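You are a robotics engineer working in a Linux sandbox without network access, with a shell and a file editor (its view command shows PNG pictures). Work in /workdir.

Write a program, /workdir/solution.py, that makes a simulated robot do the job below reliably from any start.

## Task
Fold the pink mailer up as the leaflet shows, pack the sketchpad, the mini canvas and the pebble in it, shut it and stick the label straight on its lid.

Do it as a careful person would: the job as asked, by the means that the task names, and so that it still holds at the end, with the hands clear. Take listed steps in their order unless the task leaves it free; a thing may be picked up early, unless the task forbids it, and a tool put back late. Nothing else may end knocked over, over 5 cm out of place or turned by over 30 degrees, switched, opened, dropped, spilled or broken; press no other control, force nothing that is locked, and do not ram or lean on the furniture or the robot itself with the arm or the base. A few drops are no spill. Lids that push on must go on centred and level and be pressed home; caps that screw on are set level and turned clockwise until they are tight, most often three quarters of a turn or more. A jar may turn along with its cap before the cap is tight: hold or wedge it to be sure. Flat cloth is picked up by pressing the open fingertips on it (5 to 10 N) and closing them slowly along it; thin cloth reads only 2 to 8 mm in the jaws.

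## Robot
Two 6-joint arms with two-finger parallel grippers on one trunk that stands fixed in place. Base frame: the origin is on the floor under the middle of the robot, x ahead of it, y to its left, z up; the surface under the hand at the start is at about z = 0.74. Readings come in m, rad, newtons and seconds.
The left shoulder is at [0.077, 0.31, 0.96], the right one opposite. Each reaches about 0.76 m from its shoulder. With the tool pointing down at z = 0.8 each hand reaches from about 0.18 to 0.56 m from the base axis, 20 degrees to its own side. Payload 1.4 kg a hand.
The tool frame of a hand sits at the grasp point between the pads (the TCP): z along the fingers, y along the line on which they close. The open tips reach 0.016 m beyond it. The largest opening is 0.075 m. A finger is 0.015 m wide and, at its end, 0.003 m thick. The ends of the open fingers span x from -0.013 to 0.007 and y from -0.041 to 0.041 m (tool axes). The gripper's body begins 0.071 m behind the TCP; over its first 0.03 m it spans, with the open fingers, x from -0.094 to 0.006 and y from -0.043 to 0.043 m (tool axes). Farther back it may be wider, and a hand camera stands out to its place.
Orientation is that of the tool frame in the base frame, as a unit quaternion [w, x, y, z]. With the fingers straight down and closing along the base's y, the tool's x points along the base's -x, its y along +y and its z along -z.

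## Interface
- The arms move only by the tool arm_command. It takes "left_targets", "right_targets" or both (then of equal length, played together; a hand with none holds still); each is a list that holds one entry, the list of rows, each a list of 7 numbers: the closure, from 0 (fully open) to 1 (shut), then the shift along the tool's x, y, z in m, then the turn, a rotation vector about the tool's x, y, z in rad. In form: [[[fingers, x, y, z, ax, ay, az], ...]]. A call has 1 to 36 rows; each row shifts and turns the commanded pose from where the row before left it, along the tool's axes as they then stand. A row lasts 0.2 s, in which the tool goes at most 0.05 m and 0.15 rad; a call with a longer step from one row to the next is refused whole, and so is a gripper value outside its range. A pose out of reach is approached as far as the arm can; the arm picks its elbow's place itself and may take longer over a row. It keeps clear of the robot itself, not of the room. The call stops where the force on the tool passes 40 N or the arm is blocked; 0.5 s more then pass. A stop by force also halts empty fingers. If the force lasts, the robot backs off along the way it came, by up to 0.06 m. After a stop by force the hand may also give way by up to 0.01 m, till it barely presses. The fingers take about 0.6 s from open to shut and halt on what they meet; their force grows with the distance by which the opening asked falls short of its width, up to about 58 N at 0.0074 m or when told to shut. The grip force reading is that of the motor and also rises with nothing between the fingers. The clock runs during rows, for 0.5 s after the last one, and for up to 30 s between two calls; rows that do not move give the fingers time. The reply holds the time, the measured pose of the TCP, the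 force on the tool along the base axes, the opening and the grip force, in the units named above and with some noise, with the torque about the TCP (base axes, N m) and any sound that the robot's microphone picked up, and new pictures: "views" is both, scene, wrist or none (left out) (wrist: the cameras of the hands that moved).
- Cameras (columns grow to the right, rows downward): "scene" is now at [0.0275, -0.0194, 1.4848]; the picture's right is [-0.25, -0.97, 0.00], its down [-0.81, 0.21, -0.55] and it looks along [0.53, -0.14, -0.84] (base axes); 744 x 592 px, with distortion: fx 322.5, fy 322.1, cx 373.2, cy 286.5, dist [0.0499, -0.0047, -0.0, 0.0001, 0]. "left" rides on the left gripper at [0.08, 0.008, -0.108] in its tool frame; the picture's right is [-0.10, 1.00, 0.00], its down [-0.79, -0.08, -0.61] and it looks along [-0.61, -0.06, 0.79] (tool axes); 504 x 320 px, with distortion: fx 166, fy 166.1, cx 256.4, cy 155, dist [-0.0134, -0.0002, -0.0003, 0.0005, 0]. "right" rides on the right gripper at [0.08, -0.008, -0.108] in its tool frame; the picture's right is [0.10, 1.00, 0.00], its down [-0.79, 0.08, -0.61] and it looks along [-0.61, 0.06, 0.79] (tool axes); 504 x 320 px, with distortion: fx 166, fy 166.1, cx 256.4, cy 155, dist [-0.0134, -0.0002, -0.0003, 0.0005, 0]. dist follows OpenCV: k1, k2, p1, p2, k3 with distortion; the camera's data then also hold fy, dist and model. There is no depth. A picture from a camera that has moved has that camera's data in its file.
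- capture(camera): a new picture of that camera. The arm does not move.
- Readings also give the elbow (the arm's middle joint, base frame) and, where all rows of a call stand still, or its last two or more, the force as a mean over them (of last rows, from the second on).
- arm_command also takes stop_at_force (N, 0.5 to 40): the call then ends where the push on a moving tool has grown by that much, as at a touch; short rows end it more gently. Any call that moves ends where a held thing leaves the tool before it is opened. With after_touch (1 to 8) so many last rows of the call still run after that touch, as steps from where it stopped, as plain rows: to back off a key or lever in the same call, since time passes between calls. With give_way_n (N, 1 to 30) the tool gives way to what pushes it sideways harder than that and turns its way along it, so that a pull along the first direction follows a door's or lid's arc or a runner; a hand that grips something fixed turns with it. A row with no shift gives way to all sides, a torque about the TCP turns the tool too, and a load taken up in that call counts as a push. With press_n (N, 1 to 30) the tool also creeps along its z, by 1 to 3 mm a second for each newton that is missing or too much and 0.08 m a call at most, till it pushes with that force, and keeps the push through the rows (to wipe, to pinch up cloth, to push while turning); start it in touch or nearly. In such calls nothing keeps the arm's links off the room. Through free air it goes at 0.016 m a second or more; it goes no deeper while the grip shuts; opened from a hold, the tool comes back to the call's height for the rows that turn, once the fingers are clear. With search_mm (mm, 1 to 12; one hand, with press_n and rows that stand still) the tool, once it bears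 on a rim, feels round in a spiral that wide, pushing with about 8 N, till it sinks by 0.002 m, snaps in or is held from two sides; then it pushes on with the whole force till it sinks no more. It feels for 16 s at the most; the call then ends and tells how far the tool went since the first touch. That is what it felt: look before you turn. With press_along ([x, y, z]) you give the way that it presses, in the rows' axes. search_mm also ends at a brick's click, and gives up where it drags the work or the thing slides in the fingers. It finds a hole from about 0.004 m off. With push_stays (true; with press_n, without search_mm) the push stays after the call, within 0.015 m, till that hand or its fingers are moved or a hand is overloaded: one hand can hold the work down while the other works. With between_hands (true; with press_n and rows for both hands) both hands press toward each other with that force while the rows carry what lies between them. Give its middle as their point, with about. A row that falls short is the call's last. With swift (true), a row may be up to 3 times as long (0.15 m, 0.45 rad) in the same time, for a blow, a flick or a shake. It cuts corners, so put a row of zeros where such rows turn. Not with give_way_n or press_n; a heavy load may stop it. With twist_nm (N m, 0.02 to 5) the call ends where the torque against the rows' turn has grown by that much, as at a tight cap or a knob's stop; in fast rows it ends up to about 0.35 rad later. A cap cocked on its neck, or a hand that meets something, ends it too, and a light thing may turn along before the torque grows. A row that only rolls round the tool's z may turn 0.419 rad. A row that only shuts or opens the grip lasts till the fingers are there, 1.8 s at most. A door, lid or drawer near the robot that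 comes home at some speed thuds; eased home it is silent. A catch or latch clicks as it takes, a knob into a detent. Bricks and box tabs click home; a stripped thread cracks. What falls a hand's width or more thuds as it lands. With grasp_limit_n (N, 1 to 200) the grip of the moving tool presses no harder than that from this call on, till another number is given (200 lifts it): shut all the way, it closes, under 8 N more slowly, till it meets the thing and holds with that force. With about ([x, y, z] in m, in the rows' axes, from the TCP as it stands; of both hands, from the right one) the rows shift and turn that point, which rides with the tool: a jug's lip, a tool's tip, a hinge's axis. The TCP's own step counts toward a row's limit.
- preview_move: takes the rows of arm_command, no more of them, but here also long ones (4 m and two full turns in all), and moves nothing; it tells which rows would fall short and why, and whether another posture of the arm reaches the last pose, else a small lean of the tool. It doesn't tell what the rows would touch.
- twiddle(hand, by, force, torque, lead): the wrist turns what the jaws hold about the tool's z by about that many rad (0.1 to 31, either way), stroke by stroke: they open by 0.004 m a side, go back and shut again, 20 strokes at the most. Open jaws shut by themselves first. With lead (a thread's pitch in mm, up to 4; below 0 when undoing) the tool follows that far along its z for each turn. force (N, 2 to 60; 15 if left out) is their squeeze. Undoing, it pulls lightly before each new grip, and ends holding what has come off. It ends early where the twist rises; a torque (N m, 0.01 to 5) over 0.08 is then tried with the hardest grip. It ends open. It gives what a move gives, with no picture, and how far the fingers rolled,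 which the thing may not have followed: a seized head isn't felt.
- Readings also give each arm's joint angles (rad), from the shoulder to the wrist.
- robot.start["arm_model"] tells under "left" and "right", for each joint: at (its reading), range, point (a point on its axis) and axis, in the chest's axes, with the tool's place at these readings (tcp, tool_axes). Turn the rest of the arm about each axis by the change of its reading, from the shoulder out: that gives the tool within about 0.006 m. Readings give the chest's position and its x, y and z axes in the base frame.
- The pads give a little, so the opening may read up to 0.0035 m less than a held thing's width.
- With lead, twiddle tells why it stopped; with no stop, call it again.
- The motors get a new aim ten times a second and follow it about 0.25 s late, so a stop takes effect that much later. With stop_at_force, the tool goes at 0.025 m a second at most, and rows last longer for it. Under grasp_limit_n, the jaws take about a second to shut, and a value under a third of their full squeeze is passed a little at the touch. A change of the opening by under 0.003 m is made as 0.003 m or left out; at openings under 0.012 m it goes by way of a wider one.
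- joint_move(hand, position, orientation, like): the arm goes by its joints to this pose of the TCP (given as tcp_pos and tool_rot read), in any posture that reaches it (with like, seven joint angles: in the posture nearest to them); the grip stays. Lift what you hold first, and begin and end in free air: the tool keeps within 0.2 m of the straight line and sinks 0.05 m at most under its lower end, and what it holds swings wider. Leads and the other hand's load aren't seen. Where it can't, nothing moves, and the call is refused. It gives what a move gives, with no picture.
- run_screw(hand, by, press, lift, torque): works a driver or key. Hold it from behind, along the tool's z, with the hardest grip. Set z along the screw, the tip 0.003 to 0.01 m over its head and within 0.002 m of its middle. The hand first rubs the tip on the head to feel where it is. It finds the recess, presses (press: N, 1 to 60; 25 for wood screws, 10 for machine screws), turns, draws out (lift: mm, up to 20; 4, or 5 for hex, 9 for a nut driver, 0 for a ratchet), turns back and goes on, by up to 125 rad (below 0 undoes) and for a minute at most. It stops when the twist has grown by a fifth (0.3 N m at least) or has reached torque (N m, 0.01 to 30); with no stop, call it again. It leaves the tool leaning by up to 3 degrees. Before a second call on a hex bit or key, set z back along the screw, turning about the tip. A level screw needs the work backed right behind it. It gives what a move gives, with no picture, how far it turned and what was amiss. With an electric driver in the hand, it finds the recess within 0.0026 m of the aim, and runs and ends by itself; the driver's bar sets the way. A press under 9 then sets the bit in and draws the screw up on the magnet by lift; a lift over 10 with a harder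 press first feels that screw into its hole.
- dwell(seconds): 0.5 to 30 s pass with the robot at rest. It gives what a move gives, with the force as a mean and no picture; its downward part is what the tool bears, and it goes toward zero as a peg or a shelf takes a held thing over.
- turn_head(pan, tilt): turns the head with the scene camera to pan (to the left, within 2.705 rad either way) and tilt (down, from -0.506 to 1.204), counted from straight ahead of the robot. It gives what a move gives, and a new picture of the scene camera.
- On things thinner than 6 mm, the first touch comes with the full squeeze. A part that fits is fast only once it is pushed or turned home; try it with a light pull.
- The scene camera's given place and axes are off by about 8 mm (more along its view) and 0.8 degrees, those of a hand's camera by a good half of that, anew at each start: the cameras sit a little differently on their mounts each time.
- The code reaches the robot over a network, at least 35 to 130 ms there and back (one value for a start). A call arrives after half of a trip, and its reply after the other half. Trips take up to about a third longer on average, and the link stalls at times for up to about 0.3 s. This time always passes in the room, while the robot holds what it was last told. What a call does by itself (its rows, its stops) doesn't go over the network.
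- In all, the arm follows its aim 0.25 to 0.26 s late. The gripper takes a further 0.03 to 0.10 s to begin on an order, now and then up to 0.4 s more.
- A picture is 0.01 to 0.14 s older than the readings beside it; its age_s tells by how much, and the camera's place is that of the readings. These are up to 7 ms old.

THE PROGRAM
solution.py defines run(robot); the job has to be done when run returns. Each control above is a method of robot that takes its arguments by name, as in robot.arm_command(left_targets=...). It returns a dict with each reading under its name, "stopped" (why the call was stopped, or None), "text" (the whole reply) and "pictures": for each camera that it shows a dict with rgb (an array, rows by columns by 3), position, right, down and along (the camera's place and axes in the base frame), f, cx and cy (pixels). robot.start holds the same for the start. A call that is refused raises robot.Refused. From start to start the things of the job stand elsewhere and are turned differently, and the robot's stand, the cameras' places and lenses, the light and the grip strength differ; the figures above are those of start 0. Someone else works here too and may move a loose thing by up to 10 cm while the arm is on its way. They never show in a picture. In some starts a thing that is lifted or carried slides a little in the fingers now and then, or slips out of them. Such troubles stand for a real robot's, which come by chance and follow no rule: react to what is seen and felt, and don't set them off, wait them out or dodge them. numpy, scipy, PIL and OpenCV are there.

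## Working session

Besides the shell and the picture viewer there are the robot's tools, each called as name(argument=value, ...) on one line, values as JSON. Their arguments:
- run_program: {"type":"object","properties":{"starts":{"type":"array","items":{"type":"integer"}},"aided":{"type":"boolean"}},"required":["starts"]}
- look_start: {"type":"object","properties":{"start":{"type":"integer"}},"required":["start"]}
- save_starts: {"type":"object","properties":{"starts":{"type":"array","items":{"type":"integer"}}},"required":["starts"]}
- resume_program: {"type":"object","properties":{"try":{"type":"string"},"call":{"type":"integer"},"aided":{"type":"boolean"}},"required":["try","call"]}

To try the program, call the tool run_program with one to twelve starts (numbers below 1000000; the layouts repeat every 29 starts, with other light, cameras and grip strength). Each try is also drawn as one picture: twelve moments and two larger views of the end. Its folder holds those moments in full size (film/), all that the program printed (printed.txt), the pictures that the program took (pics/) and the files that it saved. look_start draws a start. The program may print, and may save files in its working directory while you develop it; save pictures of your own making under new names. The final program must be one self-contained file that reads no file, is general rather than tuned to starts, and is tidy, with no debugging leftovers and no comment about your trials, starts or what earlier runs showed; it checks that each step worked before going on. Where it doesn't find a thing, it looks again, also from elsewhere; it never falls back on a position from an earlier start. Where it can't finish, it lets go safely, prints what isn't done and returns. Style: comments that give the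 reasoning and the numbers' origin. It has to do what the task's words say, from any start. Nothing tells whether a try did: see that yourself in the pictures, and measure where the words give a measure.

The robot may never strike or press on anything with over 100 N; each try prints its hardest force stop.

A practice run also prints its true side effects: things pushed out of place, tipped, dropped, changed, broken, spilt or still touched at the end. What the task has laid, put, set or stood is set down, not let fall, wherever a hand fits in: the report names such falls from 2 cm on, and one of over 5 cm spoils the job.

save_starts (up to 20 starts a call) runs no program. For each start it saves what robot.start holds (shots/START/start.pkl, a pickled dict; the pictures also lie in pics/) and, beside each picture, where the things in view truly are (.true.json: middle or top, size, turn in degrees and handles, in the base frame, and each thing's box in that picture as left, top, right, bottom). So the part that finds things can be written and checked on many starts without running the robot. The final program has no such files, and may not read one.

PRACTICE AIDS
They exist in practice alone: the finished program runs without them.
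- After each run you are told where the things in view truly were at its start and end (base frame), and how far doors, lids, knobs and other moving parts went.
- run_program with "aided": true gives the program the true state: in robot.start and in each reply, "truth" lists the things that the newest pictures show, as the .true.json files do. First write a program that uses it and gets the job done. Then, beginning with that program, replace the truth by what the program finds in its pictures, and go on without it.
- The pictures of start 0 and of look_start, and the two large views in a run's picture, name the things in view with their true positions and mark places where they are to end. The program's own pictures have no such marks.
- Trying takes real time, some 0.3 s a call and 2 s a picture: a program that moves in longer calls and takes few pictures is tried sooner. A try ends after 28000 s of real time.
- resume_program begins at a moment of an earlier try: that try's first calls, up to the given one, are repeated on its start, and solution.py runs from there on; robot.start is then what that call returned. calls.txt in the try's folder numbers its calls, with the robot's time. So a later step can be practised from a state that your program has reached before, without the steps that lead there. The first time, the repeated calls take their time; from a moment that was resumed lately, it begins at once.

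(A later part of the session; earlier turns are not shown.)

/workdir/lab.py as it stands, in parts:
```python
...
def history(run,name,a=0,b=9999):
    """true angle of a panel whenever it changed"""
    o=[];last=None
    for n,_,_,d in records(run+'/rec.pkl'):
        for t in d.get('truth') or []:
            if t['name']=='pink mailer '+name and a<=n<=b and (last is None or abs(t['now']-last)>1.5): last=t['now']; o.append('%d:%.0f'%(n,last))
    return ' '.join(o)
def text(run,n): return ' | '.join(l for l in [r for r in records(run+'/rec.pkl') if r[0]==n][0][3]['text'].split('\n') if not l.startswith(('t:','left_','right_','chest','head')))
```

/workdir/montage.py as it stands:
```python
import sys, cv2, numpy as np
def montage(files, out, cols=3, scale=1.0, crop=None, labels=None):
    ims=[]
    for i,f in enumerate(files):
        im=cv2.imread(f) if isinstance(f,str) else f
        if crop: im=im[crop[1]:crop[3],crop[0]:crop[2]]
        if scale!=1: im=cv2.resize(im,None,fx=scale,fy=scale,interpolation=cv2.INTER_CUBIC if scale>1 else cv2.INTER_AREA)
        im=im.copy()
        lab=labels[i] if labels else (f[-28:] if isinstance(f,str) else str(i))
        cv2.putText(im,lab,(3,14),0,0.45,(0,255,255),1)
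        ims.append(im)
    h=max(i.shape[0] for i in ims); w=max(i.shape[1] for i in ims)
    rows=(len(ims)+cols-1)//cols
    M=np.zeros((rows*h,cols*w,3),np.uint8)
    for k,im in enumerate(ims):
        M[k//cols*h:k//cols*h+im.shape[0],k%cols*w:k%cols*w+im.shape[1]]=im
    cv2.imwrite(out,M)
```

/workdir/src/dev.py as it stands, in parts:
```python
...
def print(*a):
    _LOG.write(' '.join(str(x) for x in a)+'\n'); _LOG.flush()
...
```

```bash
cd /workdir; cat src/dev.py mk.py dry.py dryall.sh lg.sh ed.py lab.py
```

```text
import pickle, time, builtins, os
_LOG=open('log.txt','w'); _T0=time.time(); INFO={}; FAKE=False; STATE=None; STOP_AT=None; SAY=True
def print(*a):
    _LOG.write(' '.join(str(x) for x in a)+'\n'); _LOG.flush()
def f3(v, k=1000): return '[' + ' '.join('%.0f' % (k * x) for x in v) + ']'
TRUE={'front wall':'front','back wall':'back','lid':'lid','tuck flap':'tuck'}
for _w,_s in(('left',-1),('right',1)):
    for _a,_b in {'front ear':'front ear','back ear':'back ear','outer wall':'outer','wall top':'top','inner wall':'inner','lid wing':'wing'}.items(): TRUE[_w+' '+_a]=(_b,_s)
def short(n): return n if isinstance(n,str) else 'LR'[n[1]>0]+''.join(w[0] for w in n[0].split())
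class Rec:
    def __init__(S,robot):
        S._r=robot; S.start=robot.start; S.Refused=robot.Refused; S._f=open('rec.pkl','wb'); S.tr={}; S.n=0; S.t=0; S.fresh=set(); S._log('start',{},robot.start)
    def _log(S,n,k,r):
        d={a:b for a,b in r.items() if a!='pictures'}; S.t=r.get('t',S.t)
        d['pictures']={c:{a:b for a,b in p.items() if a!='rgb'} for c,p in r.get('pictures',{}).items()}
        for t in r.get('truth') or []: S.tr[t['name']]=t
        if d['pictures']: S.fresh={TRUE[t['name'][12:]] for t in r.get('truth') or [] if t['name'][12:] in TRUE}
        if not FAKE: pickle.dump((S.n,n,k,d),S._f); S._f.flush()
    def __getattr__(S,n):
        f=getattr(S._r,n)
        def g(**k):
            r=f(**k); S.n+=1; S._log(n,k,r); return r
        return g
def true_angles(G): return {TRUE[k[12:]]:t['now'] for k,t in G.robot.tr.items() if k[12:] in TRUE and 'now' in t}
def true_place(G):
    m=G.robot.tr.get('pink mailer'); return None if m is None else np.array([*m['centre'][:2],m['yaw']])
def trace(G,a,reply):
    M=G.box.frame; R=M[:3,:3].T; tip=apply(a.tcp,a.aim.at)
    snd=[l for l in reply['text'].split('\n') if not l.startswith(('t:','left','right','chest','head'))]
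    print(' .%d'%G.robot.n,a.side[0],f3(apply(inv(M),tip)),'e',f3(R@a.lag),f3(R@rotvec(a.tcp[:3,:3]@a.aim.tip[:3,:3].T),57.3),'F',f3(R@reply[a.side+'_force'],1),'g%.1f/%.0f'%(a.opening*1000,reply[a.side+'_finger_force']),' '.join(snd)[:130])
def _arg(a):
    if isinstance(a,Arm): return a.side[0].upper()
    if callable(a): return a.__name__
    if isinstance(a,(np.ndarray,tuple)): return '('+' '.join(map(_arg,a))+')'
    return a if isinstance(a,str) else '%.3g'%a
def trace_choice(G,step,best):
    if G.rehearsing: return
    e=G.ease_of(step,*best); print('>',step.__name__,*map(_arg,best),*(['ease %.2f'%(e-G.slack),G.why] if e<1 else []),'SLACK'*(G.slack>0))
def trace_route(G,arm,route,most):
    if most<-.004: print('ROUTE',arm.side,G.robot.n,'%.0f mm'%(most*1000),len(set(route)))
def trace_look(G,arm,view,fit,loose,good,d9):
    ta=true_angles(G); m=true_place(G); b=G.box; fresh=G.robot.fresh
    d=f3(b.place*[1,1,.001]) if m is None else 'dm[%.0f %.0f %.0f]'%((b.place[0]-m[0])*1000,(b.place[1]-m[1])*1000,wrap(b.place[2]-m[2]))
    print('look%d'%G.robot.n,'s' if arm is None else arm.side[0],'' if good else 'BAD','%d/%d'%(fit.hits,fit.misses),d,'d'+f3(d9[6:]*[1,1,.001]),
          ' '.join('%s=%.0f'%(short(n),b.angle[n])+('(%.0f)'%ta[n] if n in fresh else '') for n in NAMES if n in loose or (n in fresh and abs(ta[n]-b.angle[n])>7)))
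    im=cv2.resize(view.rgb[...,::-1].astype(np.uint8),None,fx=1.5,fy=1.5,interpolation=cv2.INTER_CUBIC)
    for p,h,ms in zip(*INFO.get((fit.hits,fit.misses),([],[],[]))): cv2.circle(im,tuple(np.round(((p+.5)*1.5-.5)*16).astype(int).tolist()),16,(0,255,255) if h else (0,0,255) if ms else (255,0,0),-1,cv2.LINE_AA,4)
    INFO.clear(); cv2.imwrite('look%03d.jpg'%G.robot.n,im)
def trace_find(view,name,top,share):
    t=_G[0].robot.tr.get(name) if _G else None
    print('find',_G[0].robot.n if _G else '',name,'%.2f'%share,f3(top[:3,3]),'%.0f'%heading_of(top),'' if t is None else 'err'+f3(top[:2,3]-t['centre'][:2])+'%.0f'%wrap(heading_of(top)-t['yaw'],90))
def trace_chart(G,rgb,grid):
    im=np.ascontiguousarray(rgb[...,::-1].astype(np.uint8)); px=lambda P:np.round((np.asarray(P)[:,:2]-grid[0,0])/.005).astype(np.int32)
    cv2.polylines(im,[px(G.desk.outline)],True,(255,255,255),1)
    for n,c in G.desk.clouds.items():
        for p in px(c): cv2.circle(im,tuple(p.tolist()),0,{'leaflet':(255,0,0),'board':(0,255,255),'clutter':(0,0,255)}.get(n,(255,0,255)),-1)
    cv2.imwrite('chart.png',np.rot90(im[:,50:250])[:,::-1])
def _say(G,txt,*arms):
    if G.rehearsing or FAKE or not SAY or not G.robot.tr: return
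    o={}
    for a in arms:
        G.robot.capture(camera=a.side); ta=true_angles(G); o.update({short(n):round(ta[n]) for n in G.robot.fresh if abs(ta[n]-G.box.angle[n])>4})
    m=G.robot.tr['pink mailer']; print(txt,' '.join('%s=%s'%kv for kv in sorted(o.items())),'dm'+f3((true_place(G)-G.box.place)*[1,1,.001]),'tilt %d'%m['tilt'] if m['tilt']>1 else '')
Rig.say=_say
_G=[]; _MK=open('marks.pkl','wb')
class Stop(Exception): pass
def _mark(G,name,tries=None,lost=None):
    if G.rehearsing: return
    arms=[{k:(vars(v) if k=='aim' else None if k=='let_go' else v) for k,v in vars(a).items()} for a in G.arms]
    extra={k:v for k,v in vars(G).items() if k not in('robot','left','right','arms','box','desk')}
    pickle.dump(dict(name=name,n=G.robot.n,arms=arms,box=vars(G.box),desk=vars(G.desk),extra=extra,tr=G.robot.tr,tries=dict(tries or {}),lost=lost and lost.__name__),_MK); _MK.flush()
    print('== %s | call %d t %.0f real %.0f'%(name,G.robot.n,G.robot.t,time.time()-_T0),f3(G.box.place*[1,1,.001]))
    if STOP_AT and name and STOP_AT in name: raise Stop
Rig.mark=_mark
_Rig_init=Rig.__init__
def _init(G,robot):
    global FAKE
    FAKE=type(robot).__name__=='Fake'
    if STATE:
        pic=dict(rgb=np.zeros((9,9,3)),along=[0,0,1],right=[1,0,0],position=[0,0,0],f=1,cx=1,cy=1)
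        robot.start['pictures']=dict(left=pic,right=pic)
        for d in STATE['arms']:
            robot.start.setdefault(d['side']+'_opening',d['opening']); robot.start.setdefault(d['side']+'_joint angles',np.insert(d['q'],2,0))
    _Rig_init(G,Rec(robot)); _G.append(G)
Rig.__init__=_init
def begin(G,tries,lost):
    if STATE:
        for a,d in zip(G.arms,STATE['arms']):
            vars(a).update(d); a.aim=Way(None,TIP,0); vars(a.aim).update(d['aim'])
            if FAKE: G.robot._r.T[a.side]=a.told
            if a.hold: a.let_go=side_release(G,a,*a.hold)
        vars(G.box).update(STATE['box']); vars(G.desk).update(STATE['desk']); vars(G).update(STATE['extra']); G.robot.tr=dict(STATE['tr'],**({} if FAKE else G.robot.tr))
        G.robot.n=STATE['n']; lost=STATE['lost'] and globals()[STATE['lost']]
    return G,tries,lost
def fake_survey(G):
    if G.desk.outline is not None: return
    t=G.robot.tr; G.box.place=true_place(G); view=View(G.robot.start['pictures']['scene'])
    for n,k in KINDS.items(): G.desk.note(n,pose(spin(t[n]['yaw']),[*t[n]['centre'][:2],TABLE+(LABEL_HEIGHT if n=='label' else BOARD+k.height)]))
    G.desk.board=G.desk.things['label']@pose(p=[0,-.069,0]); chart_table(G,view)
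    x0=G.desk.outline[:,0].min(); G.desk.outline=np.float32([[x0,-.9],[x0,G.desk.outline[:,1].max()],[1,G.desk.outline[:,1].max()],[1,-.9]])
    G.desk.put('board',apply(G.desk.board,block(.16,.36,-.076,-.075,step=.015)))
    G.desk.put('leaflet',[(x0+.47,y,TABLE+z) for y in np.arange(-.4,.1,.015) for z in np.arange(0,.3,.04)])
    G.desk.put('clutter',[(x,-.68,TABLE+z) for x in np.arange(.3,.8,.015) for z in (0,.05)])
_run=run
def run(robot):
    import traceback
    try: _run(robot)
    except Stop: pass
    except Exception: print('CRASH',traceback.format_exc()[-900:])
#!/usr/bin/env python3
"""mk.py [final] [from=RUN_startS:CALL] [stop=words] [say=0] [exp]"""
import sys,glob,pickle,base64,re,os,py_compile
os.chdir('/workdir'); opt=dict(a.split('=',1) if '=' in a else (a,1) for a in sys.argv[1:])
src=''.join(open('src/%s.py'%f).read() for f in 'kin model motion sight desk place fold pack shut label main'.split() if os.path.exists('src/%s.py'%f))
if 'final' in opt:
    src=''.join(l for l in src.splitlines(True) if not l.rstrip().endswith('#dev')).replace(' and not FAKE','').replace(' or FAKE','')
else:
    if 'exp' in opt: src+=open('exp.py').read()
    src+=open('src/dev.py').read()
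    if 'stop' in opt: src+='STOP_AT=%r\n'%opt['stop']
    if opt.get('say')=='0': src+='SAY=False\n'
    if 'from' in opt:
        r,n=opt['from'].split(':'); run=glob.glob('runs/%s*'%r)[0]; f=open(run+'/marks.pkl','rb'); got=None
        while True:
            try: m=pickle.load(f)
            except EOFError: break
            if m['n']==int(n): got=m
        src+='import base64\nSTATE=pickle.loads(base64.b64decode(%r))\n'%base64.b64encode(pickle.dumps(got)).decode()
        print('resume',run[5:],'call',got['n'],got['name'])
open('solution.py','w').write(src); py_compile.compile('solution.py',doraise=True); print('built',len(src.splitlines()))
"""Kinematics-only stand-in for the robot: checks reach of a program offline. dry.py START -> dry/START/log.txt"""
import sys, pickle, json, os, time
exec(open('/workdir/src/kin.py').read())
def truth(i):
    return list({x['name']:x for c in ['scene','left','right'] for x in json.load(open(f'/workdir/shots/{i}/pics/000_{c}.true.json'))['things']}.values())
class Fake:
    class Refused(Exception): pass
    def __init__(S,i):
        S.start=pickle.load(open(f'/workdir/shots/{i}/start.pkl','rb')); S.start['truth']=truth(i); S.t=0
        S.T={k:linkage(s,np.delete(S.start[k+'_joint angles'],2)).tool for k,s in (('left',-1),('right',1))}; S.g=dict(left=.075,right=.075)
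    def reply(S):
        r=dict(S.start,stopped=None,text='',t=S.t,pictures={})
        for k,s in (('left',-1),('right',1)): r[k+'_joint angles']=np.insert(joints(s,S.T[k]),2,0).tolist(); r[k+'_opening']=S.g[k]
        return r
    def arm_command(S,left_targets=None,right_targets=None,**k):
        for s,rows in (('left',left_targets),('right',right_targets)):
            for row in rows[0] if rows else []:
                assert length(np.array(row[1:4]))<=.05 and length(np.array(row[4:]))<=.15
                S.T[s]=S.T[s]@pose(rot(row[4:]),row[1:4]); S.g[s]=.075*(1-row[0])
        S.t+=.6+.2*len((left_targets or right_targets)[0]); return S.reply()
    def __getattr__(S,n): return lambda **k: S.reply()
if __name__=='__main__':
    i=int(sys.argv[1]); os.makedirs(f'/workdir/dry/{i}',exist_ok=True); os.chdir(f'/workdir/dry/{i}')
    g={}; exec(compile(open('/workdir/solution.py').read(),'solution.py','exec'),g)
    if len(sys.argv)>2:
        import cProfile,pstats; cProfile.run('g["run"](Fake(i))','prof'); pstats.Stats('prof').sort_stats('tottime').print_stats(14)
    else: g['run'](Fake(i))
#!/bin/bash
# dryall.sh [starts]: dry runs, one line each
cd /workdir; S=${@:-$(seq 0 19)}
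echo $S | tr ' ' '\n' | xargs -P2 -I{} sh -c 'OMP_NUM_THREADS=1 OPENBLAS_NUM_THREADS=1 timeout 500 python3 dry.py {}'
for i in $S; do echo "$i: $(grep '^==' dry/$i/log.txt | tail -1 | cut -d'|' -f2 | cut -d'[' -f1) drags $(grep -c '^> drag\|^> carry' dry/$i/log.txt) routes $(grep -c ^ROUTE dry/$i/log.txt) minease $(grep -o 'ease [0-9.]* .*' dry/$i/log.txt | sort | head -1 | cut -c6-) | $(grep -v '^ \.\|^>\|^==\|^ROUTE' dry/$i/log.txt | tail -2 | tr '\n' ';' | cut -c1-130)"; done
#!/bin/bash
# lg.sh [N]: the newest run's log without the per-move lines; lg.sh A B: per-move lines of calls A..B
cd /workdir; r=${R:-$(ls -d runs/*|tail -1)}
if [ $# = 2 ]; then awk -v a=$1 -v b=$2 '/^ \./{n=substr($1,2)+0} n>=a&&n<=b' $r/log.txt | cut -c1-${W:-130}
else grep -v '^ \.' $r/log.txt | cut -c1-${W:-150} | tail -n ${1:-200}; fi
def sub(f,*pairs):
    f='/workdir/src/%s.py'%f; s=open(f).read()
    for a,b in zip(pairs[::2],pairs[1::2]):
        assert a in s,(f,a); s=s.replace(a,b)
    open(f,'w').write(s)
def cut(f,a,b,new):
    f='/workdir/src/%s.py'%f; s=open(f).read(); i=s.index(a); j=s.index(b,i) if b else len(s)
    open(f,'w').write(s[:i]+new+s[j:])
"""offline helpers: pictures of runs with their truth"""
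import glob,json,pickle,re,sys,time,os
_d=os.getcwd(); os.makedirs('/tmp/lab',exist_ok=True); os.chdir('/tmp/lab')
exec(compile(''.join(open(f'/workdir/src/{f}.py').read() for f in 'kin model motion sight desk place fold pack shut label main dev'.split() if os.path.exists(f'/workdir/src/{f}.py')),'lab_src','exec'))
os.chdir(_d); print=builtins.print
from montage import montage
np.set_printoptions(precision=2,suppress=True,linewidth=150)
def records(path):
    f=open(path,'rb'); o=[]
    while True:
        try: o.append(pickle.load(f))
        except EOFError: return o
def pic(fn):
    c=json.load(open(fn.replace('.png','.json'))); c['rgb']=cv2.imread(fn)[...,::-1].copy(); return c
def truth(i):
    return {x['name']:x for c in ['scene','left','right'] for x in json.load(open(f'/workdir/shots/{i}/pics/000_{c}.true.json'))['things']}
def rig_at(run,n=None):
    """the rig as it was at a mark of that run"""
    m=[m for m in records(run+'/marks.pkl') if n is None or m['n']<=n][-1]
    G=Rig.__new__(Rig); vars(G).update(m['extra']); G.box=Mailer((0,0,0)); vars(G.box).update(m['box']); G.desk=Desk(); vars(G.desk).update(m['desk'])
    G.arms=G.left,G.right=Arm.__new__(Arm),Arm.__new__(Arm)
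    for a,d in zip(G.arms,m['arms']): vars(a).update(d); a.aim=Way(None,TIP,0); vars(a.aim).update(d['aim'])
    G.robot=type('R',(),dict(tr=m['tr'],n=m['n'],fresh=set()))(); return G
def dry_at(i,name,k=0):
    """the rig at a mark of a dry run"""
    n=[m['n'] for m in records(f'/workdir/dry/{i}/marks.pkl') if m['name'] and name in m['name']][k]
    return rig_at(f'/workdir/dry/{i}',n)
def area(G,work,xs,ys,yaws,clear=False):
    """a map of ease (0-9) or of the first letter of what is in the way"""
    code={'out of reach':'r','a joint ends':'j','the wrist is singular':'w','the trunk':'t','the other arm':'a','the table':'T','other things':'o','the mailer':'m','the card meets things':'c',"the table's edge":'e'}
    if clear: G.desk.clouds={}; G.desk.put('x',[(2,2,2)]); G.desk.outline=np.float32([[0,-1],[0,1],[1,1],[1,-1]])
    for a in G.arms: a.let_go=a.hold=None
    def at(G,p):
        for a in G.arms: G.park(a)
        G.box.place=np.array(p,float); weigh_place(G,G.box.frame); work(G)
    print('yaw '+' '.join(('x=%.2f'%x).ljust(len(ys)) for x in xs),'y',ys[0],ys[-1])
    for yaw in yaws:
        row=[]
        for x in xs:
            s=''
            for y in ys:
                e=G.ease_of(at,(x,y,yaw)); s+=str(min(9,int(e*10))) if e>0 else code.get(G.why,'?')
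            row.append(s.ljust(6))
        print('%4d'%yaw,*row)
def history(run,name,a=0,b=9999):
    """true angle of a panel whenever it changed"""
    o=[];last=None
    for n,_,_,d in records(run+'/rec.pkl'):
        for t in d.get('truth') or []:
            if t['name']=='pink mailer '+name and a<=n<=b and (last is None or abs(t['now']-last)>1.5): last=t['now']; o.append('%d:%.0f'%(n,last))
    return ' '.join(o)
def text(run,n): return ' | '.join(l for l in [r for r in records(run+'/rec.pkl') if r[0]==n][0][3]['text'].split('\n') if not l.startswith(('t:','left_','right_','chest','head')))
```

```bash
cd /workdir; cat src_064/shut.py src_064/label.py; cat exp.py; cat exp_051.py | head -70
```

```text
def on_lid(lid, along, depth=0):
    """(Y, Z) of the point so far along the lid from its hinge and so deep on its inner side."""
    return np.array([.059 - along * sin(lid) - depth * cos(lid), .064 + along * cos(lid) - depth * sin(lid)])

def on_wing(s, lid, wing, along, r, off):
    return np.r_[s * (.082 + r * cos(wing) + off * sin(wing)), on_lid(lid, along, r * sin(wing) - off * cos(wing))]

def on_tuck(lid, tuck, r, off=0):
    return on_lid(lid, .1151 + r * cos(tuck) + off * sin(tuck), r * sin(tuck) - off * cos(tuck))

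def glance(G, A, s, lean):
    """Looks at the box from beside its lid."""
    G.jump(A, way(G.box.frame, [s * .17, .04, .15], FRONT, (s * lean, 0)))
    look(G, A, .006, loose={'lid': 3, 'tuck': 6, ('wing', -s): 6})

def sweep(first, last):
    """The wing's angles on its way, each with the lid's yield and the force that it takes there."""
    fresh = first < 15
    return [dict(wing=a, lid=fresh * np.interp(a, (0, 24, 50, 90), (2, 12, 7, 0)), speed=.07,
                 force=np.interp(a, (0, 24, 50, 100), (2, 5.5, 4, 3.5) if fresh else (1, 2, 3, 3.5)))
            for a in np.linspace(first, last, 2 + round((last - first) / 14))]

def fold_wing(G, A, s, lean, pitch=0):
    box = G.box
    def W(wing, off=.005, r=.042, force=0, up=0, lid=0, **k):
        return way(box.frame, on_wing(s, box.angle['lid'] + lid, wing, .048 + up, r, off), FRONT,
                   (s * lean, np.interp(wing, (50, 105), (pitch, -18))), gap=0,
                   push=force * np.array([-s * sin(wing), -cos(wing), 0]), **k)
    glance(G, A, s, lean)
    w0 = box.angle['wing', s]
    G.move(A, W(w0, .025, .085, up=.03), W(w0, .022, speed=.1), *[W(**k) for k in sweep(w0, 126)], W(126, force=5, wait=1))
    G.say('wing', A.side)
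    G.move(A, W(95), W(60, .008), W(50, .03, up=.03), W(40, .05, .06, up=.06))
    box.angle['wing', s] = 62
    look(G, A, .004, loose={'lid': 3, ('wing', s): 10}, guesses=[{('wing', s): a} for a in (62, 35, 0)])

def fold_tuck(G, A, s, slant, last):
    box = G.box
    def W(lid, tuck, gap=0, back=0, **k):
        F = box.frame @ pose(rot([np.radians(lid + tuck), 0, 0]), [s * .056, *on_tuck(lid, tuck, .02)])
        return Way(F @ pose(axes([-s * cos(slant), 0, -sin(slant)], x=[0, 0, -1])), TIP + [0, 0, back], gap, **k)
    glance(G, A, s, 45)
    lid = box.angle['lid']
    G.jump(A, W(lid, 0, back=.11))
    G.move(A, W(lid, 0, .05, .09, wait=1), squeeze=200)
    G.move(A, W(lid, 0, .045, .04, wait=1))
    G.move(A, trimmed(G, A, W(lid, 0, .045, speed=.1)))
    G.clasp(A, 0)
    G.move(A, *[W(lid - 6 * u, last * u, turn=.55) for u in np.linspace(0, 1, 7)[1:]])
    G.say('tuck', A.side)
    rest = rest_after(last)
    G.move(A, W(lid, (rest + last) / 2), W(lid, rest), W(lid, rest, .03), W(lid, rest, .03, .1))
    G.say('tuck rest', A.side)
    box.angle['tuck'] = rest

def at_pinch(box, s, lean, twist, lid, X, depth, gap, along, push=(0, 0, 0), **k):
    """The waypoint with the front finger's pad so deep on the lid's inner side and the other finger behind the lid."""
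    F = box.frame @ pose(rot([0, 0, math.radians(s * twist)]), [s * X, *on_lid(lid, along, depth)])
    w = way(F, [0, 0, 0], (-s, 0, 0), (s * lean, 0), FRONT, gap, **k)
    w.push = box.frame[:3, :3] @ np.asarray(push, float)
    return w

def pinch_wing(G, A, s, lean, twist, tight=.014):
    box = G.box
    def W(wing, off=.005, r=.04, force=0, lid=0, up=0, **k):
        return at_pinch(box, s, lean, twist, box.angle['lid'] + lid, .082 + r * cos(wing) + off * sin(wing), r * sin(wing) - off * cos(wing), .062,
                        np.interp(wing, (40, 100), (.054, .064)) + up, force * np.array([-s * sin(wing), -cos(wing), 0]), **k)
    w0 = box.angle['wing', s]
    G.jump(A, W(w0, .015, .085, up=.05))
    G.move(A, W(w0, .015, .085, up=.045, wait=1), squeeze=200)
    look(G, A, .006, loose={'lid': 3, 'tuck': 6, ('wing', -s): 6, ('wing', s): 6})
    w0, lid = box.angle['wing', s], box.angle['lid']
    V = lambda X, depth, gap, along=.064, **k: at_pinch(box, s, lean, twist, lid, X, depth, gap, along, **k)
    G.move(A, W(w0, .022, .07, up=.02), W(w0, .022, speed=.1), *[W(**k) for k in sweep(w0, 108)], V(.066, .042, .046, push=(-3 * s, 0, 0), wait=1),
           V(.048, .037, .038, push=(-6 * s, 0, 0), speed=.06, wait=1))
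    G.say('narrow', A.side)
    G.move(A, V(.042, tight - .0015, tight, speed=.05, wait=2))
    G.say('pinched', A.side)
    G.move(A, V(.05, .036, .046, speed=.08), V(.062, .064, OPEN, speed=.1), V(.1, .064, OPEN, .08), V(.14, .064, OPEN, .11, wait=1))
    G.say('rest', A.side)
    box.angle['wing', s] = 92

def pinch_tuck(G, A, X, cam, lean):
    box = G.box
    def V(depth, gap, along, lid=0, **k):
        return way(box.frame, [X, *on_lid(box.angle['lid'] + lid, along, depth)], (cam, 0, 0), (lean, 0), FRONT, gap, **k)
    def W(tuck, off=.003, r=.04, force=0, gap=OPEN, **k):
        return V(r * sin(tuck) - off * cos(tuck), gap, .1151 + r * cos(tuck) + off * sin(tuck), push=force * np.array([0, -cos(tuck), -sin(tuck)]), **k)
    G.jump(A, W(45, .04))
    G.move(A, W(45, .035, wait=1), squeeze=200)
    G.move(A, W(45, .012, speed=.1), *[W(a, force=f, lid=l, speed=.07) for a, f, l in ((55, 1, 0), (80, 3, 3), (100, 5, 0), (120, 7, 0))],
           W(135, force=8, speed=.06, wait=1))
    G.say('down', A.side)
    G.move(A, W(135, force=7, gap=.04, wait=1))
    G.say('narrow', A.side)
    G.move(A, V(.015, .018, .075, push=DOWNWARD(5), speed=.06), V(.002, .004, .07, grip=0, push=DOWNWARD(2), wait=3))
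    G.say('pinched', A.side)
    G.move(A, V(.03, .04, .085, speed=.08), V(.045, .06, .115, speed=.08), V(.045, .06, .16, wait=1))
    G.say('rest', A.side)
    box.angle['tuck'] = 94

def pack(G, A, name, turn, pitch, X, Y, off=0):
    place, width = G.items[name]
    def W(F, up, gap, **k):
        return way(F, [0, -off, .0035 + .005 * sin(pitch) + up], FRONT, (0, -pitch), gap=gap, **k)
    F = on_table(*place[:2], place[2] + turn) @ pose(p=[0, 0, .006])
    slot = lambda: G.box.frame @ pose(p=[X, Y, CARD])
    G.jump(A, W(F, .1, OPEN))
    G.move(A, W(F, .03, width + .02), W(F, .022, width + .02, speed=.08, wait=1), squeeze=200)
    G.move(A, trimmed(G, A, W(F, 0, width + .02, speed=.04)))
    G.clasp(A, 0, 15)
    G.move(A, W(F, .03, 0, speed=.1), W(F, .14, 0))
    if not G.rehearsing and not G.robot.fake and A.opening < .04: return print("missed")
    G.jump(A, W(slot(), .11, 0))
    G.move(A, W(slot(), .09, 0, wait=1))
    look(G, A, .008, loose={'lid': 5})
    G.move(A, W(slot(), .075, 0, wait=1))
    G.move(A, trimmed(G, A, W(slot(), .026, 0, speed=.08)), W(slot(), 0, 0, speed=.04, push=DOWNWARD(2)))
    G.clasp(A, width + .007)
    G.move(A, W(slot(), .03, width + .007, speed=.08), W(slot(), .11, width + .007))
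    G.say('packed', A.side)
    if not G.rehearsing: print(name, f3(apply(inv(G.robot.mailer()), G.robot.tr[name]['centre'])), G.robot.tr[name]['yaw'] - G.box.place[2])

def shut_lid(G, A, X, cam, lean, r=.024):
    """One fingertip on the lid's back and the other on the tuck flap, which it bends till it passes inside the front wall."""
    box = G.box
    def W(lid, tuck, off=0, up=0, force=0, **k):
        q = on_tuck(lid, tuck, r, .002) + [0, up]
        return pair(box.frame, np.r_[X, q + [r * sin(tuck) + .003 + off, 0]], np.r_[X, q], (cam, 0, 0), (lean, 0, 0), .5, push=DOWNWARD(force), **k)
    def wedge(lid, tuck, force, **k):
        p, q = on_lid(lid, .1151 - r, -.002), on_tuck(lid, tuck, r, .002)
        return pair(box.frame, np.r_[X, p], np.r_[X, q], (cam, 0, 0), (lean, 0, 0), .5, push=DOWNWARD(force), speed=.07, turn=.45, **k)
    def V(lid, along, pitch, gap=OPEN, off=0, **k):
        p = on_lid(lid, along, -.002 - off)
        return pair(box.frame, np.r_[X, p], np.r_[X, p - polar(gap, -pitch)], (cam, 0, 0), (lean, 0, 0), **k)
    lid, tuck = box.angle['lid'], box.angle['tuck']
    G.jump(A, W(lid, tuck, .025, .055))
    G.move(A, W(lid, tuck, .025, .05, wait=1), squeeze=200)
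    look(G, A, .006, loose={'lid': 3, 'tuck': 2, ('wing', -1): 4, ('wing', 1): 4})
    lid = box.angle['lid']
    G.move(A, W(lid, tuck, .025, .012), *[W(lid + a, t, o, force=f, speed=.06) for a, t, o, f in ((0, tuck, .025, 0), (4, 70, .02, 3), (8, 95, .012, 5), (10, 115, .003, 6.5))],
           wedge(lid + 12, 126, 7, wait=1))
    G.say('down', A.side)
    G.move(A, *[wedge(a, 126, f) for a, f in ((20, 8), (30, 6))])
    G.say('30', A.side)
    G.move(A, wedge(42, 128, 4), wedge(54, 128, 3))
    G.say('54', A.side)
    G.move(A, wedge(62, 128, 3), wedge(72, 124, 3))
    G.say('72', A.side)
    G.move(A, V(74, .088, -30, .04, push=DOWNWARD(3), speed=.05), V(78, .088, -12, .05, push=DOWNWARD(3), speed=.05))
    G.say('78', A.side)
    G.move(A, V(90, .088, -8, .05, push=DOWNWARD(5), speed=.04), V(90, .088, -8, .05, push=DOWNWARD(12), wait=2))
    G.say('shut', A.side)
    G.move(A, V(90, .088, -8, .05, off=.003, speed=.05), V(90, .088, -8, .05, off=.03, speed=.05), V(90, .088, -8, .05, off=.12))
    G.say('left', A.side)
    box.angle.update({'lid': 90, 'tuck': 90, ('wing', -1): 90, ('wing', 1): 90})

def at_label(F, spot, heading, tilt, cam, gap=0, back=0, up=0, **k):
    """The waypoint with the jaws across the label's faces at spot; the fingers head so many degrees left of its long axis."""
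    ahead = np.array([-sin(heading), cos(heading), 0])
    z = ahead * cos(tilt) - [0, 0, sin(tilt)]
    return Way(F @ pose(axes(z, x=cam * np.cross([0, 0, 1], ahead)), np.r_[spot, up] - back * ahead), TIP, gap, **k)

def pick_label(G, A, F, spot, heading, tilt, cam):
    W = lambda *a, **k: at_label(F, spot, heading, tilt, cam, *a, **k)
    G.jump(A, W(.03, .07, .06))
    G.move(A, W(.03, .04, .004, wait=1), squeeze=200)
    G.say('before', A.side)
    G.move(A, trimmed(G, A, W(.03, speed=.06)))
    G.say('at', A.side)
    G.clasp(A, 0, 15)
    G.say('grip', A.side, 'scene')
    pull = lambda y, z, **k: at_label(F @ pose(p=[0, y, z]), spot, heading, tilt, cam, **k)
    G.move(A, pull(-.015, .006, speed=.03))
    G.say('pull', A.side, 'scene')
    G.move(A, pull(-.07, .02, speed=.05))
    G.say('off', A.side, 'scene')
    G.move(A, pull(-.07, .08))
@guarded
def run(robot):
    G=begin(robot); L,R=G.arms; G.quiet=True; G.robot.label=1
    def lay(G,flip,tilt):
        F=G.box.frame@pose(rot([0,0,math.radians(flip-6)]),[.02,0,.066])
        W=lambda up,gap=0,back=0,**k: at_label(F,(.018,-.03),65,tilt,-1,gap,back,up,**k)
        G.jump(L,W(.1)); G.move(L,W(.055,wait=1)); G.say('hover','left','scene')
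        if not G.rehearsing and not G.robot.fake:
            t=G.robot.tr['label']; M=G.robot.mailer(); e=apply(M,[.02,0,0])-t['centre']; d=0
            print('err',f3(e),d,t); F[:2,3]+=e[:2]; F[:3,:3]=rot([0,0,math.radians(d)])@F[:3,:3]
        G.move(L,W(.055,wait=1)); G.say('hover','left','scene')
        G.move(L,W(.025,speed=.04)); G.say('25','left','scene')
        G.move(L,W(.008,speed=.04)); G.say('8','left','scene')
        P=lambda X,Y,up,**k: way(G.box.frame,[X,Y,.066+up],(1,0,0),(25,0),gap=0,**k)
        sy=cos(flip)
        G.jump(R,P(.03,.015*sy,.1)); G.move(R,P(.03,.015*sy,.04,wait=1)); G.say('over','right')
        G.move(R,P(.03,.015*sy,.012),P(.03,.015*sy,0,speed=.03),P(.03,.015*sy,0,push=DOWNWARD(8))); G.say('pressed','left','right')
        G.clasp(L,.012); G.say('opened','left')
        G.move(L,W(.012,.012,.04,speed=.03)); G.say('drawn','left','right')
        G.move(L,W(.06,.012,.07)); G.move(R,P(.03,.015*sy,.005),P(.03,.015*sy,.07)); G.say('free','right','scene'); G.mark('laid')
    G.first(lay,[(f,t) for t in (20,25) for f in (205,215,225)])
@guarded
def run(robot):
    G=begin(robot); L,R=G.arms; G.quiet=True
    if G.robot.fake: G.box.place[:]=(.432,-.136,-91)
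    look(G,None,.005)
    for A,s in ((L,-1),(R,1)):
        for cam,lean in (((0,-1,0),(s*30,-10)),((s,0,0),(s*10,-30)),((-s,-1,0),(s*30,-30))):
            w=way(G.box.frame,[s*.12,-.05,.15],cam,lean)
            if G.feasible(lambda G:G.jump(A,w)): G.jump(A,w); look(G,A,.0005)
        park(G,A)
    G.first(hold_side,[(L,-1,-.02,p,(.385,-.11,-130)) for p in (-25,-32,-40)])(); park(G,L)
    def item(n,w):
        G.robot.angles('scene'); t=G.robot.tr; G.items={n:((*t[n]['centre'][:2],t[n]['yaw']),w)}; return n
    n=item('sketchpad',.052); G.first(pack,[(L,n,a,30,-.034,.006) for a in (0,180)])
    n=item('mini canvas',.05); G.first(pack,[(L,n,a,35,.033,.028,.008) for a in (0,90,180,270)])
    n=item('pebble',.052); G.first(pack,[(L,n,a,17,.033,-.023) for a in range(150,360,30)])
    if not G.robot.fake and G.robot.tr[n]['centre'][1]>0: park(G,L); n=item('pebble',.052); G.first(pack,[(L,n,a,17,.033,-.023) for a in range(180,500,30)])
    park(G,L); G.mark('packed')
    let=G.first(hold_side,[(L,-1,-.02,p,(.39,-.14,-118)) for p in (-25,-32,-40)])
    G.first(fold_wing,[(R,1,a) for a in (45,30,50)])
    park(G,R); let(); park(G,L); G.mark('wing1')
    let=G.first(hold_side,[(R,1,-.025,p,(.44,-.18,-80)) for p in (-35,-32)])
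    G.first(fold_tuck,[(L,-1,sl,a) for a in (122,115,108) for sl in (0,10)])
    park(G,L); carry(G,R,(.41,-.14,-75)); press(G,R,8)
    G.first(fold_wing,[(L,-1,a) for a in (50,45)])
    park(G,L); carry(G,R,(.40,-.08,-92)); let(); park(G,R); G.mark('wings')
    G.first(lower_lid,[(a,) for a in (38,45,30,22)])
    park(G,L); park(G,R); G.mark('lowered')
    let=G.first(brace,[(R,1,a) for a in (25,40)])
    G.first(push_tuck,[(L,-.025,-1,-a) for a in (20,35)])
    park(G,L); let(); park(G,R); G.say('end')
```

```bash
cd /workdir; ls runs | tail -12; for s in 7 16; do echo "--- $s"; R=$(ls -d runs/067_start$s*) W=150 ./lg.sh 45; done
```

```text
064_start7
065_start13
065_start15
065_start17
065_start4
066_start13
066_start5
066_start7
067_start13
067_start16
067_start4
067_start7
--- 7
look182 s  457/19 dm[-1 3 1] d[-4 2 -0] base=0 front=37 back=41 Rfe=75(62) Rbe=72(73)
> overview R 0.341 -0.258 -20 
look184 r  285/51 dm[-1 3 1] d[-0 -0 -0] Rfe=75(62)
look185 r  297/45 dm[-1 3 0] d[-0 -0 -0] base=0 front=35(36) back=42(43) Rfe=75(62) Rbe=72(73)
== locking the left side | call 185 t 425 real 554 [391 -138 -117]
> bring_there (0.391 -0.138 -117) ease 0.67 the other arm 
> hold_base L -0.015 -0.025 (-12 -27) 
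> raise_wall R 1 1 25 -42 1 
look190 r  194/50 dm[-0 2 1] d[1 -0 0] back=42(42) Rfe=75(62) Rbe=73(73)
stroke Rbe=89 Rfe=62 back=88 dm[0 -4 -2] 
> hold_ear L -1 -33 ease 0.70 the other arm 
locking the left side: out of reach
== looking round | call 195 t 451 real 580 [392 -139 -116]
look201 s  465/14 dm[-2 3 0] d[0 2 -1] base=0 front=36 back=41 Rfe=75(62) Rbe=73(73)
> overview R 0.34 -0.258 -20 
look203 r  297/45 dm[-2 3 0] d[-0 0 -0] Rfe=75(62)
look204 r  292/50 dm[-1 3 0] d[0 0 -0] base=1 front=35(36) back=42(43) Rfe=75(62) Rbe=72(73)
== locking the left side | call 204 t 472 real 601 [391 -138 -118]
> bring_there (0.391 -0.138 -118) ease 0.68 the other arm 
> hold_base L -0.015 -0.025 (-12 -27) 
> raise_wall R 1 1 25 -42 1 
look209 r  187/51 dm[-1 2 0] d[1 -1 0] back=43(43) Rfe=75(62) Rbe=73(73)
stroke Rbe=89 Rfe=62 back=86 dm[1 -4 -1] 
> hold_ear L -1 -33 ease 0.67 the other arm 
locking the left side: out of reach
== looking round | call 214 t 497 real 627 [391 -139 -118]
look220 s  466/12 dm[-1 3 1] d[-0 1 -1] base=0 front=36 back=42 Rfe=75(62) Rbe=73(73)
> overview R 0.34 -0.259 -20 
look222 r  295/43 dm[-1 3 1] d[-0 -0 0] Rfe=75(62)
look223 r  301/39 dm[-1 3 1] d[-0 -0 -0] base=1 front=35(36) back=42(43) Rfe=75(62) Rbe=72(73)
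== locking the left side | call 223 t 518 real 648 [390 -139 -118]
> bring_there (0.39 -0.139 -118) ease 0.68 the other arm 
> hold_base L -0.015 -0.025 (-12 -27) 
> raise_wall R 1 1 25 -42 1 
look228 r  188/51 dm[-1 2 1] d[1 -1 -0] back=43(43) Rfe=75(62) Rbe=73(73)
stroke Rbe=89 Rfe=62 back=87 dm[1 -3 -1] 
> hold_ear L -1 -33 ease 0.67 the other arm 
locking the left side: out of reach
== looking round | call 233 t 544 real 674 [390 -140 -118]
look239 s  460/17 dm[-1 3 1] d[-1 1 -1] base=1 front=35 back=42 Rfe=75(62) Rbe=73(73)
> overview R 0.339 -0.259 -20 
look241 r  290/46 dm[-2 3 1] d[-0 -0 -0] Rfe=75(62)
look242 r  289/48 dm[-1 3 1] d[0 0 -0] base=1 front=35(36) back=43(43) Rfe=75(62) Rbe=72(73)
== locking the left side | call 242 t 566 real 695 [389 -139 -119]
not done: stuck at locking the left side
--- 16
look241 r  249/63 dm[6 2 1] d[-0 0 0] Rfe=86(64)
look242 r  245/68 dm[7 2 0] d[1 1 -0] base=-1 front=54(53) back=44(46) Rfe=86(64) Rbe=73(72)
== locking the left side | call 242 t 544 real 722 [373 -237 -98]
> bring_there (0.4 -0.24 -101) ease 0.85 out of reach 
> drag R 1 1 -8 (0.4 -0.24 -101) 
look244 r  191/69 dm[8 2 1] d[1 -0 0] back=44(46) Rfe=86(64) Rbe=72(72)
look249 r  190/75 dm[8 1 1] d[2 -6 -1] back=43(45) Rfe=86(64) Rbe=72(72)
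> hold_base L -0.015 -0.025 (-12 -33) 
locking the left side: stopped in row 8 (left hand): the arm was blocked (hand on something outside); the commanded pose is now the measured one
== looking round | call 253 t 578 real 763 [401 -245 -101]
look258 s  322/45 dm[5 1 1] d[-5 2 0] base=-1 front=55(53) back=43(44) Rfe=86(64)
> overview R 0.35 -0.363 -20 
look261 r  246/78 dm[6 2 1] d[0 1 -0] Rfe=86(64)
look262 r  242/83 dm[6 2 1] d[0 0 -0] base=-1 front=53(53) back=43(44) Rfe=86(64)
== locking the left side | call 262 t 595 real 787 [401 -242 -101]
> bring_there (0.38 -0.24 -119) ease 0.89 other things 
> drag R 1 1 -8 (0.38 -0.24 -119) 
look264 r  199/68 dm[6 0 1] d[0 -2 0] back=43(44) Rfe=86(64) Rbe=72(72)
look269 r  206/57 dm[6 1 1] d[0 1 -0] back=43(44) Rfe=86(64) Rbe=72(72)
> hold_base L -0.015 -0.025 (-12 -27) 
locking the left side: stopped in row 8 (left hand): the arm was blocked (hand on something outside); the commanded pose is now the measured one
== looking round | call 272 t 626 real 825 [383 -240 -119]
look276 s  333/95 dm[6 1 1] d[-14 -9 4] base=-1 front=55(53) back=42 Rfe=86(64)
> overview R 0.336 -0.359 -20 
look279 r  262/58 dm[6 1 1] d[-0 -0 -0] Rfe=86(64)
look280 r  270/52 dm[7 1 1] d[1 0 -0] base=1 front=51(53) back=45(44) Rfe=86(64)
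== locking the left side | call 280 t 642 real 845 [387 -239 -119]
> bring_there (0.42 -0.18 -119) ease 0.47 the card meets things 
> drag R 1 1 -8 (0.42 -0.18 -119) ease 0.82 the card meets things 
look282 r  205/56 dm[5 -1 1] d[-2 -2 0] back=45(44) Rfe=86(64) Rbe=72(72)
look287 r  191/68 dm[5 1 1] d[0 -3 -0] back=45(44) Rfe=86(64) Rbe=72(72)
> hold_base L -0.015 -0.025 (-12 -27) 
> raise_wall R 1 1 20 -42 1 
look292 r  184/54 dm[5 0 1] d[0 -1 0] back=44(44) Lfe=81(64) Lo=29(15) Rfe=86(64) Rbe=73(72)
stroke Lfe=64 Rbe=88 Rfe=64 back=91 dm[-5 -2 -2] 
> hold_ear L -1 -33 
look299 l BAD 150/86 dm[5 2 2] d[3 2 -1] front=51 back=91(91) lid=-2 Lfe=81(64) Lbe=78(75) Lo=29 Rfe=86(64) Rbe=73(88)
locking the left side: the mailer is not as it was thought to be
== looking round | call 299 t 686 real 909 [421 -184 -119]
look305 s  333/90 dm[6 4 0] d[-10 -5 2] base=2 front=49(53) back=46 Rfe=86(64) Rbe=71(72)
> overview R 0.37 -0.3 -20 
look307 r  253/63 dm[6 4 0] d[-0 -0 0] Rfe=86(64)
look308 r  253/63 dm[6 4 0] d[-0 -0 -0] base=2 front=50(53) back=48(46) Rfe=86(64) Rbe=71(72)
== locking the left side | call 308 t 708 real 943 [420 -180 -121]
not done: stuck at locking the left side
```

```bash
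cd /workdir; for s in 7 13 16; do echo "--- $s"; R=$(ls -d runs/067_start$s*) W=130 ./lg.sh 500 | grep -v '^look' | sed -n '/locking the left/,$p' | head -14; done; grep '^==' runs/067_start7/log.txt | head -20;  grep '^==' runs/066_start7/log.txt | head -20; nproc; free -g
```

```text
--- 7
== locking the left side | call 130 t 302 real 398 [416 -176 -71]
> bring_there (0.4 -0.12 -119) ease 0.89 the other arm 
> drag R 1 1 -8 (0.4 -0.12 -119) 
> hold_base L -0.015 -0.025 (-12 -27) 
> raise_wall R 1 1 20 -42 1 
stroke Rbe=89 back=61 dm[-0 -6 -1] 
stroke Rbe=88 back=81 dm[-2 -5 -1] 
stroke Lo=0 Rbe=88 back=92 dm[-1 -6 -1] 
> hold_ear L -1 -33 ease 0.91 the other arm 
locking the left side: out of reach
== looking round | call 157 t 355 real 485 [404 -123 -120]
  letting go: out of reach
> overview R 0.344 -0.261 -20 
== locking the left side | call 166 t 377 real 508 [394 -139 -117]
--- 13
== locking the left side | call 154 t 340 real 474 [442 -202 -95]
> bring_there (0.4 -0.21 -110) ease 0.81 other things 
> drag R 1 1 -8 (0.4 -0.21 -110) 
> hold_base L -0.015 -0.025 (-12 -27) 
> raise_wall R 1 1 15 -42 1 ease 0.82 a joint ends 
stroke Rbe=89 back=56 dm[-6 -4 -1] 
stroke Rbe=89 back=73 dm[-7 -4 -2] 
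stroke Rbe=88 back=84 dm[-7 -4 -2] 
stroke Rbe=88 back=91 dm[-7 -4 -2] 
stroke Lo=0 Rbe=88 back=92 dm[-6 -4 -2] 
> hold_ear L -1 -33 
locking the left side: the mailer is not as it was thought to be
== looking round | call 194 t 417 real 571 [402 -215 -114]
> overview R 0.345 -0.334 -20 
--- 16
== locking the left side | call 166 t 373 real 514 [367 -198 -54]
> bring_there (0.38 -0.15 -128) ease 0.17 the card meets things 
> drag R -1 1 -8 (0.38 -0.15 -128) ease 0.61 the card meets things 
> hold_base L -0.015 -0.025 (-12 -27) ease 0.65 other things 
> raise_wall R 1 1 25 -42 1 ease 0.99 the trunk 
stroke Rbe=89 back=67 dm[-7 -4 -1] 
stroke Lbe=85 Rbe=88 back=90 dm[-8 -4 -2] 
stroke Lbe=87 Rbe=89 back=92 dm[-8 -4 -2] 
> hold_ear L -1 -33 ease 0.84 other things 
locking the left side: out of reach
== looking round | call 193 t 434 real 588 [379 -154 -130]
  letting go: out of reach
> overview R 0.327 -0.278 -20 
== locking the left side | call 202 t 456 real 611 [375 -158 -131]
== looking round | call 0 t 0 real 0 [450 -150 -90]
== creasing the blank | call 12 t 33 real 35 [428 -145 -77]
== creasing the blank | call 20 t 50 real 54 [431 -146 -78]
== creasing the blank | call 28 t 64 real 71 [428 -147 -77]
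== creasing the blank | call 43 t 101 real 117 [429 -152 -77]
== creasing the blank | call 58 t 138 real 162 [428 -151 -76]
== creasing the blank | call 73 t 177 real 207 [427 -151 -76]
== raising the left flap | call 91 t 222 real 279 [430 -156 -75]
== creasing the left flap | call 98 t 243 real 313 [433 -153 -75]
== raising the front wall | call 108 t 262 real 341 [431 -155 -75]
== locking the left side | call 130 t 302 real 398 [416 -176 -71]
== looking round | call 157 t 355 real 485 [404 -123 -120]
== locking the left side | call 166 t 377 real 508 [394 -139 -117]
== looking round | call 176 t 404 real 533 [394 -139 -116]
== locking the left side | call 185 t 425 real 554 [391 -138 -117]
== looking round | call 195 t 451 real 580 [392 -139 -116]
== locking the left side | call 204 t 472 real 601 [391 -138 -118]
== looking round | call 214 t 497 real 627 [391 -139 -118]
== locking the left side | call 223 t 518 real 648 [390 -139 -118]
== looking round | call 233 t 544 real 674 [390 -140 -118]
== looking round | call 0 t 0 real 0 [450 -150 -90]
== creasing the blank | call 12 t 34 real 39 [428 -145 -77]
== creasing the blank | call 20 t 51 real 64 [431 -145 -77]
== creasing the blank | call 28 t 65 real 84 [429 -147 -77]
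== creasing the blank | call 43 t 101 real 141 [431 -150 -77]
== creasing the blank | call 58 t 139 real 196 [431 -152 -78]
== creasing the blank | call 73 t 178 real 257 [429 -148 -78]
== raising the left flap | call 88 t 216 real 304 [430 -145 -76]
== creasing the left flap | call 95 t 237 real 326 [431 -141 -76]
== raising the front wall | call 105 t 259 real 360 [431 -145 -76]
== locking the left side | call 125 t 298 real 422 [419 -175 -71]
== looking round | call 151 t 344 real 515 [397 -100 -119]
== looking round | call 160 t 367 real 550 [425 -115 -123]
== looking round | call 164 t 376 real 566 [425 -115 -123]
== looking round | call 168 t 385 real 582 [425 -115 -123]
== looking round | call 172 t 394 real 599 [425 -115 -123]
== looking round | call 176 t 404 real 615 [425 -115 -123]
== looking round | call 180 t 412 real 630 [425 -115 -123]
== looking round | call 184 t 421 real 650 [425 -115 -123]
== looking round | call 188 t 430 real 667 [425 -115 -123]
2
               total        used        free      shared  buff/cache   available
Mem:               3           0           3           0           0           3
Swap:              0           0           0
```

```bash
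cd /workdir; cat > t9.py <<'E'
from lab import *
for n in (155,156,157,158): 
    try: print(n,text('runs/067_start7',n)[:420])
    except Exception as e: print(n,e)
for s in (7,13,16): print(s,history('runs/067_start%d'%s,'left outer wall',60,220))
E
python3 t9.py; R=runs/067_start7 W=150 ./lg.sh 136 157; ls runs/067_start7/pics | tail -60 | tr '\n' ' '
```

```text
155 right joints allow a turn about the tool's z of: [1.047, -0.524]
156 taken
157 left hand out of reach, approached as far as the arm can: row 6 (row 6: the arm would meet the other arm; short by 0.016 m and 0.0 rad) | left joints allow a turn about the tool's z of: [0.0, -1.396]
158 left hand out of reach, approached as far as the arm can: row 3 (row 3: the arm would meet the other arm; short by 0.027 m and 0.0 rad) | left joints allow a turn about the tool's z of: [0.0, -1.396]
7 60:0 96:41 105:6 107:20 117:22 154:24 155:0 159:14 173:15 177:9 178:14
13 60:0 104:43 115:38 119:40 120:14 122:26 131:28 163:29 187:23 190:0 196:13 214:9 217:13
16 60:0 124:43 136:41 141:13 143:28 153:31 162:24 164:28 171:29
 .136 r [103 90 98] e [-1 3 1] [0 0 -0] F [1 -0 -1] g50.5/0 
look137 r  247/21 dm[1 5 1] d[-2 -2 1] back=-1(0) Rbe=74(73)
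> hold_base L -0.015 -0.025 (-12 -27) 
 .138 r [409 24 230] e [-1 2 -0] [0 0 0] F [1 1 -0] g50.5/0 
 .139 l [-15 -26 96] e [0 -1 2] [-0 -0 -0] F [-1 -1 -0] g0.0/40 
 .140 l [-16 -32 1] e [-1 -7 -3] [-1 0 -0] F [0 0 16] g0.0/41 
> raise_wall R 1 1 20 -42 1 
 .141 r [102 94 98] e [-1 3 1] [0 0 -0] F [0 1 -0] g50.5/0 
look142 r  245/20 dm[0 5 1] d[-0 0 -0] back=-1(0) Rbe=73(73)
 .143 r [103 103 72] e [-0 1 1] [-0 0 0] F [0 -2 1] g50.5/0 
 .144 r [92 97 40] e [2 2 3] [-0 -0 -0] F [2 -1 1] g2.1/56 
 .145 r [91 45 51] e [1 -0 1] [-1 0 -0] F [-1 1 8] g2.1/56 
stroke Rbe=89 back=61 dm[-0 -6 -1] 
 .147 r [104 80 45] e [1 -1 -2] [-1 0 -0] F [-0 1 0] g45.8/0 
look148 r  146/59 dm[1 3 0] d[0 -3 -1] back=20(21) Rbe=74(73)
 .149 r [93 81 49] e [2 1 2] [-1 -0 -1] F [2 -1 0] g2.1/56 
 .150 r [91 27 43] e [1 -1 0] [-0 -0 1] F [-1 1 6] g2.1/56 
stroke Rbe=88 back=81 dm[-2 -5 -1] 
 .152 r [103 69 49] e [0 -0 -3] [-1 -0 -0] F [-1 1 -1] g43.5/0 
look153 r  159/43 dm[1 3 0] d[-1 -2 -1] back=33(33) Rbe=74(73)
 .154 r [91 70 53] e [1 1 2] [-1 0 -0] F [1 -1 1] g2.1/56 
 .155 r [91 20 35] e [0 -0 1] [-1 -0 1] F [-0 3 8] g2.1/56 
stroke Lo=0 Rbe=88 back=92 dm[-1 -6 -1] 
> hold_ear L -1 -33 ease 0.91 the other arm 
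 .157 l [-15 -24 58] e [0 0 0] [0 0 0] F [0 1 -1] g0.0/41 
locking the left side: out of reach
== looking round | call 157 t 355 real 485 [404 -123 -120]
170_right.json 170_right.png 176_right.json 176_right.png 180_right.json 180_right.png 182_right.json 182_right.png 186_right.json 186_right.png 188_right.json 188_right.png 191_right.json 191_right.png 199_scene.json 199_scene.png 201_right.json 201_right.png 202_right.json 202_right.png 208_right.json 208_right.png 212_right.json 212_right.png 220_scene.json 220_scene.png 222_right.json 222_right.png 223_right.json 223_right.png 229_right.json 229_right.png 233_right.json 233_right.png 241_scene.json 241_scene.png 243_right.json 243_right.png 244_right.json 244_right.png 249_right.json 249_right.png 254_right.json 254_right.png 261_scene.json 261_scene.png 263_right.json 263_right.png 264_right.json 264_right.png 269_right.json 269_right.png 274_right.json 274_right.png 281_scene.json 281_scene.png 283_right.json 283_right.png 284_right.json 284_right.png 
```

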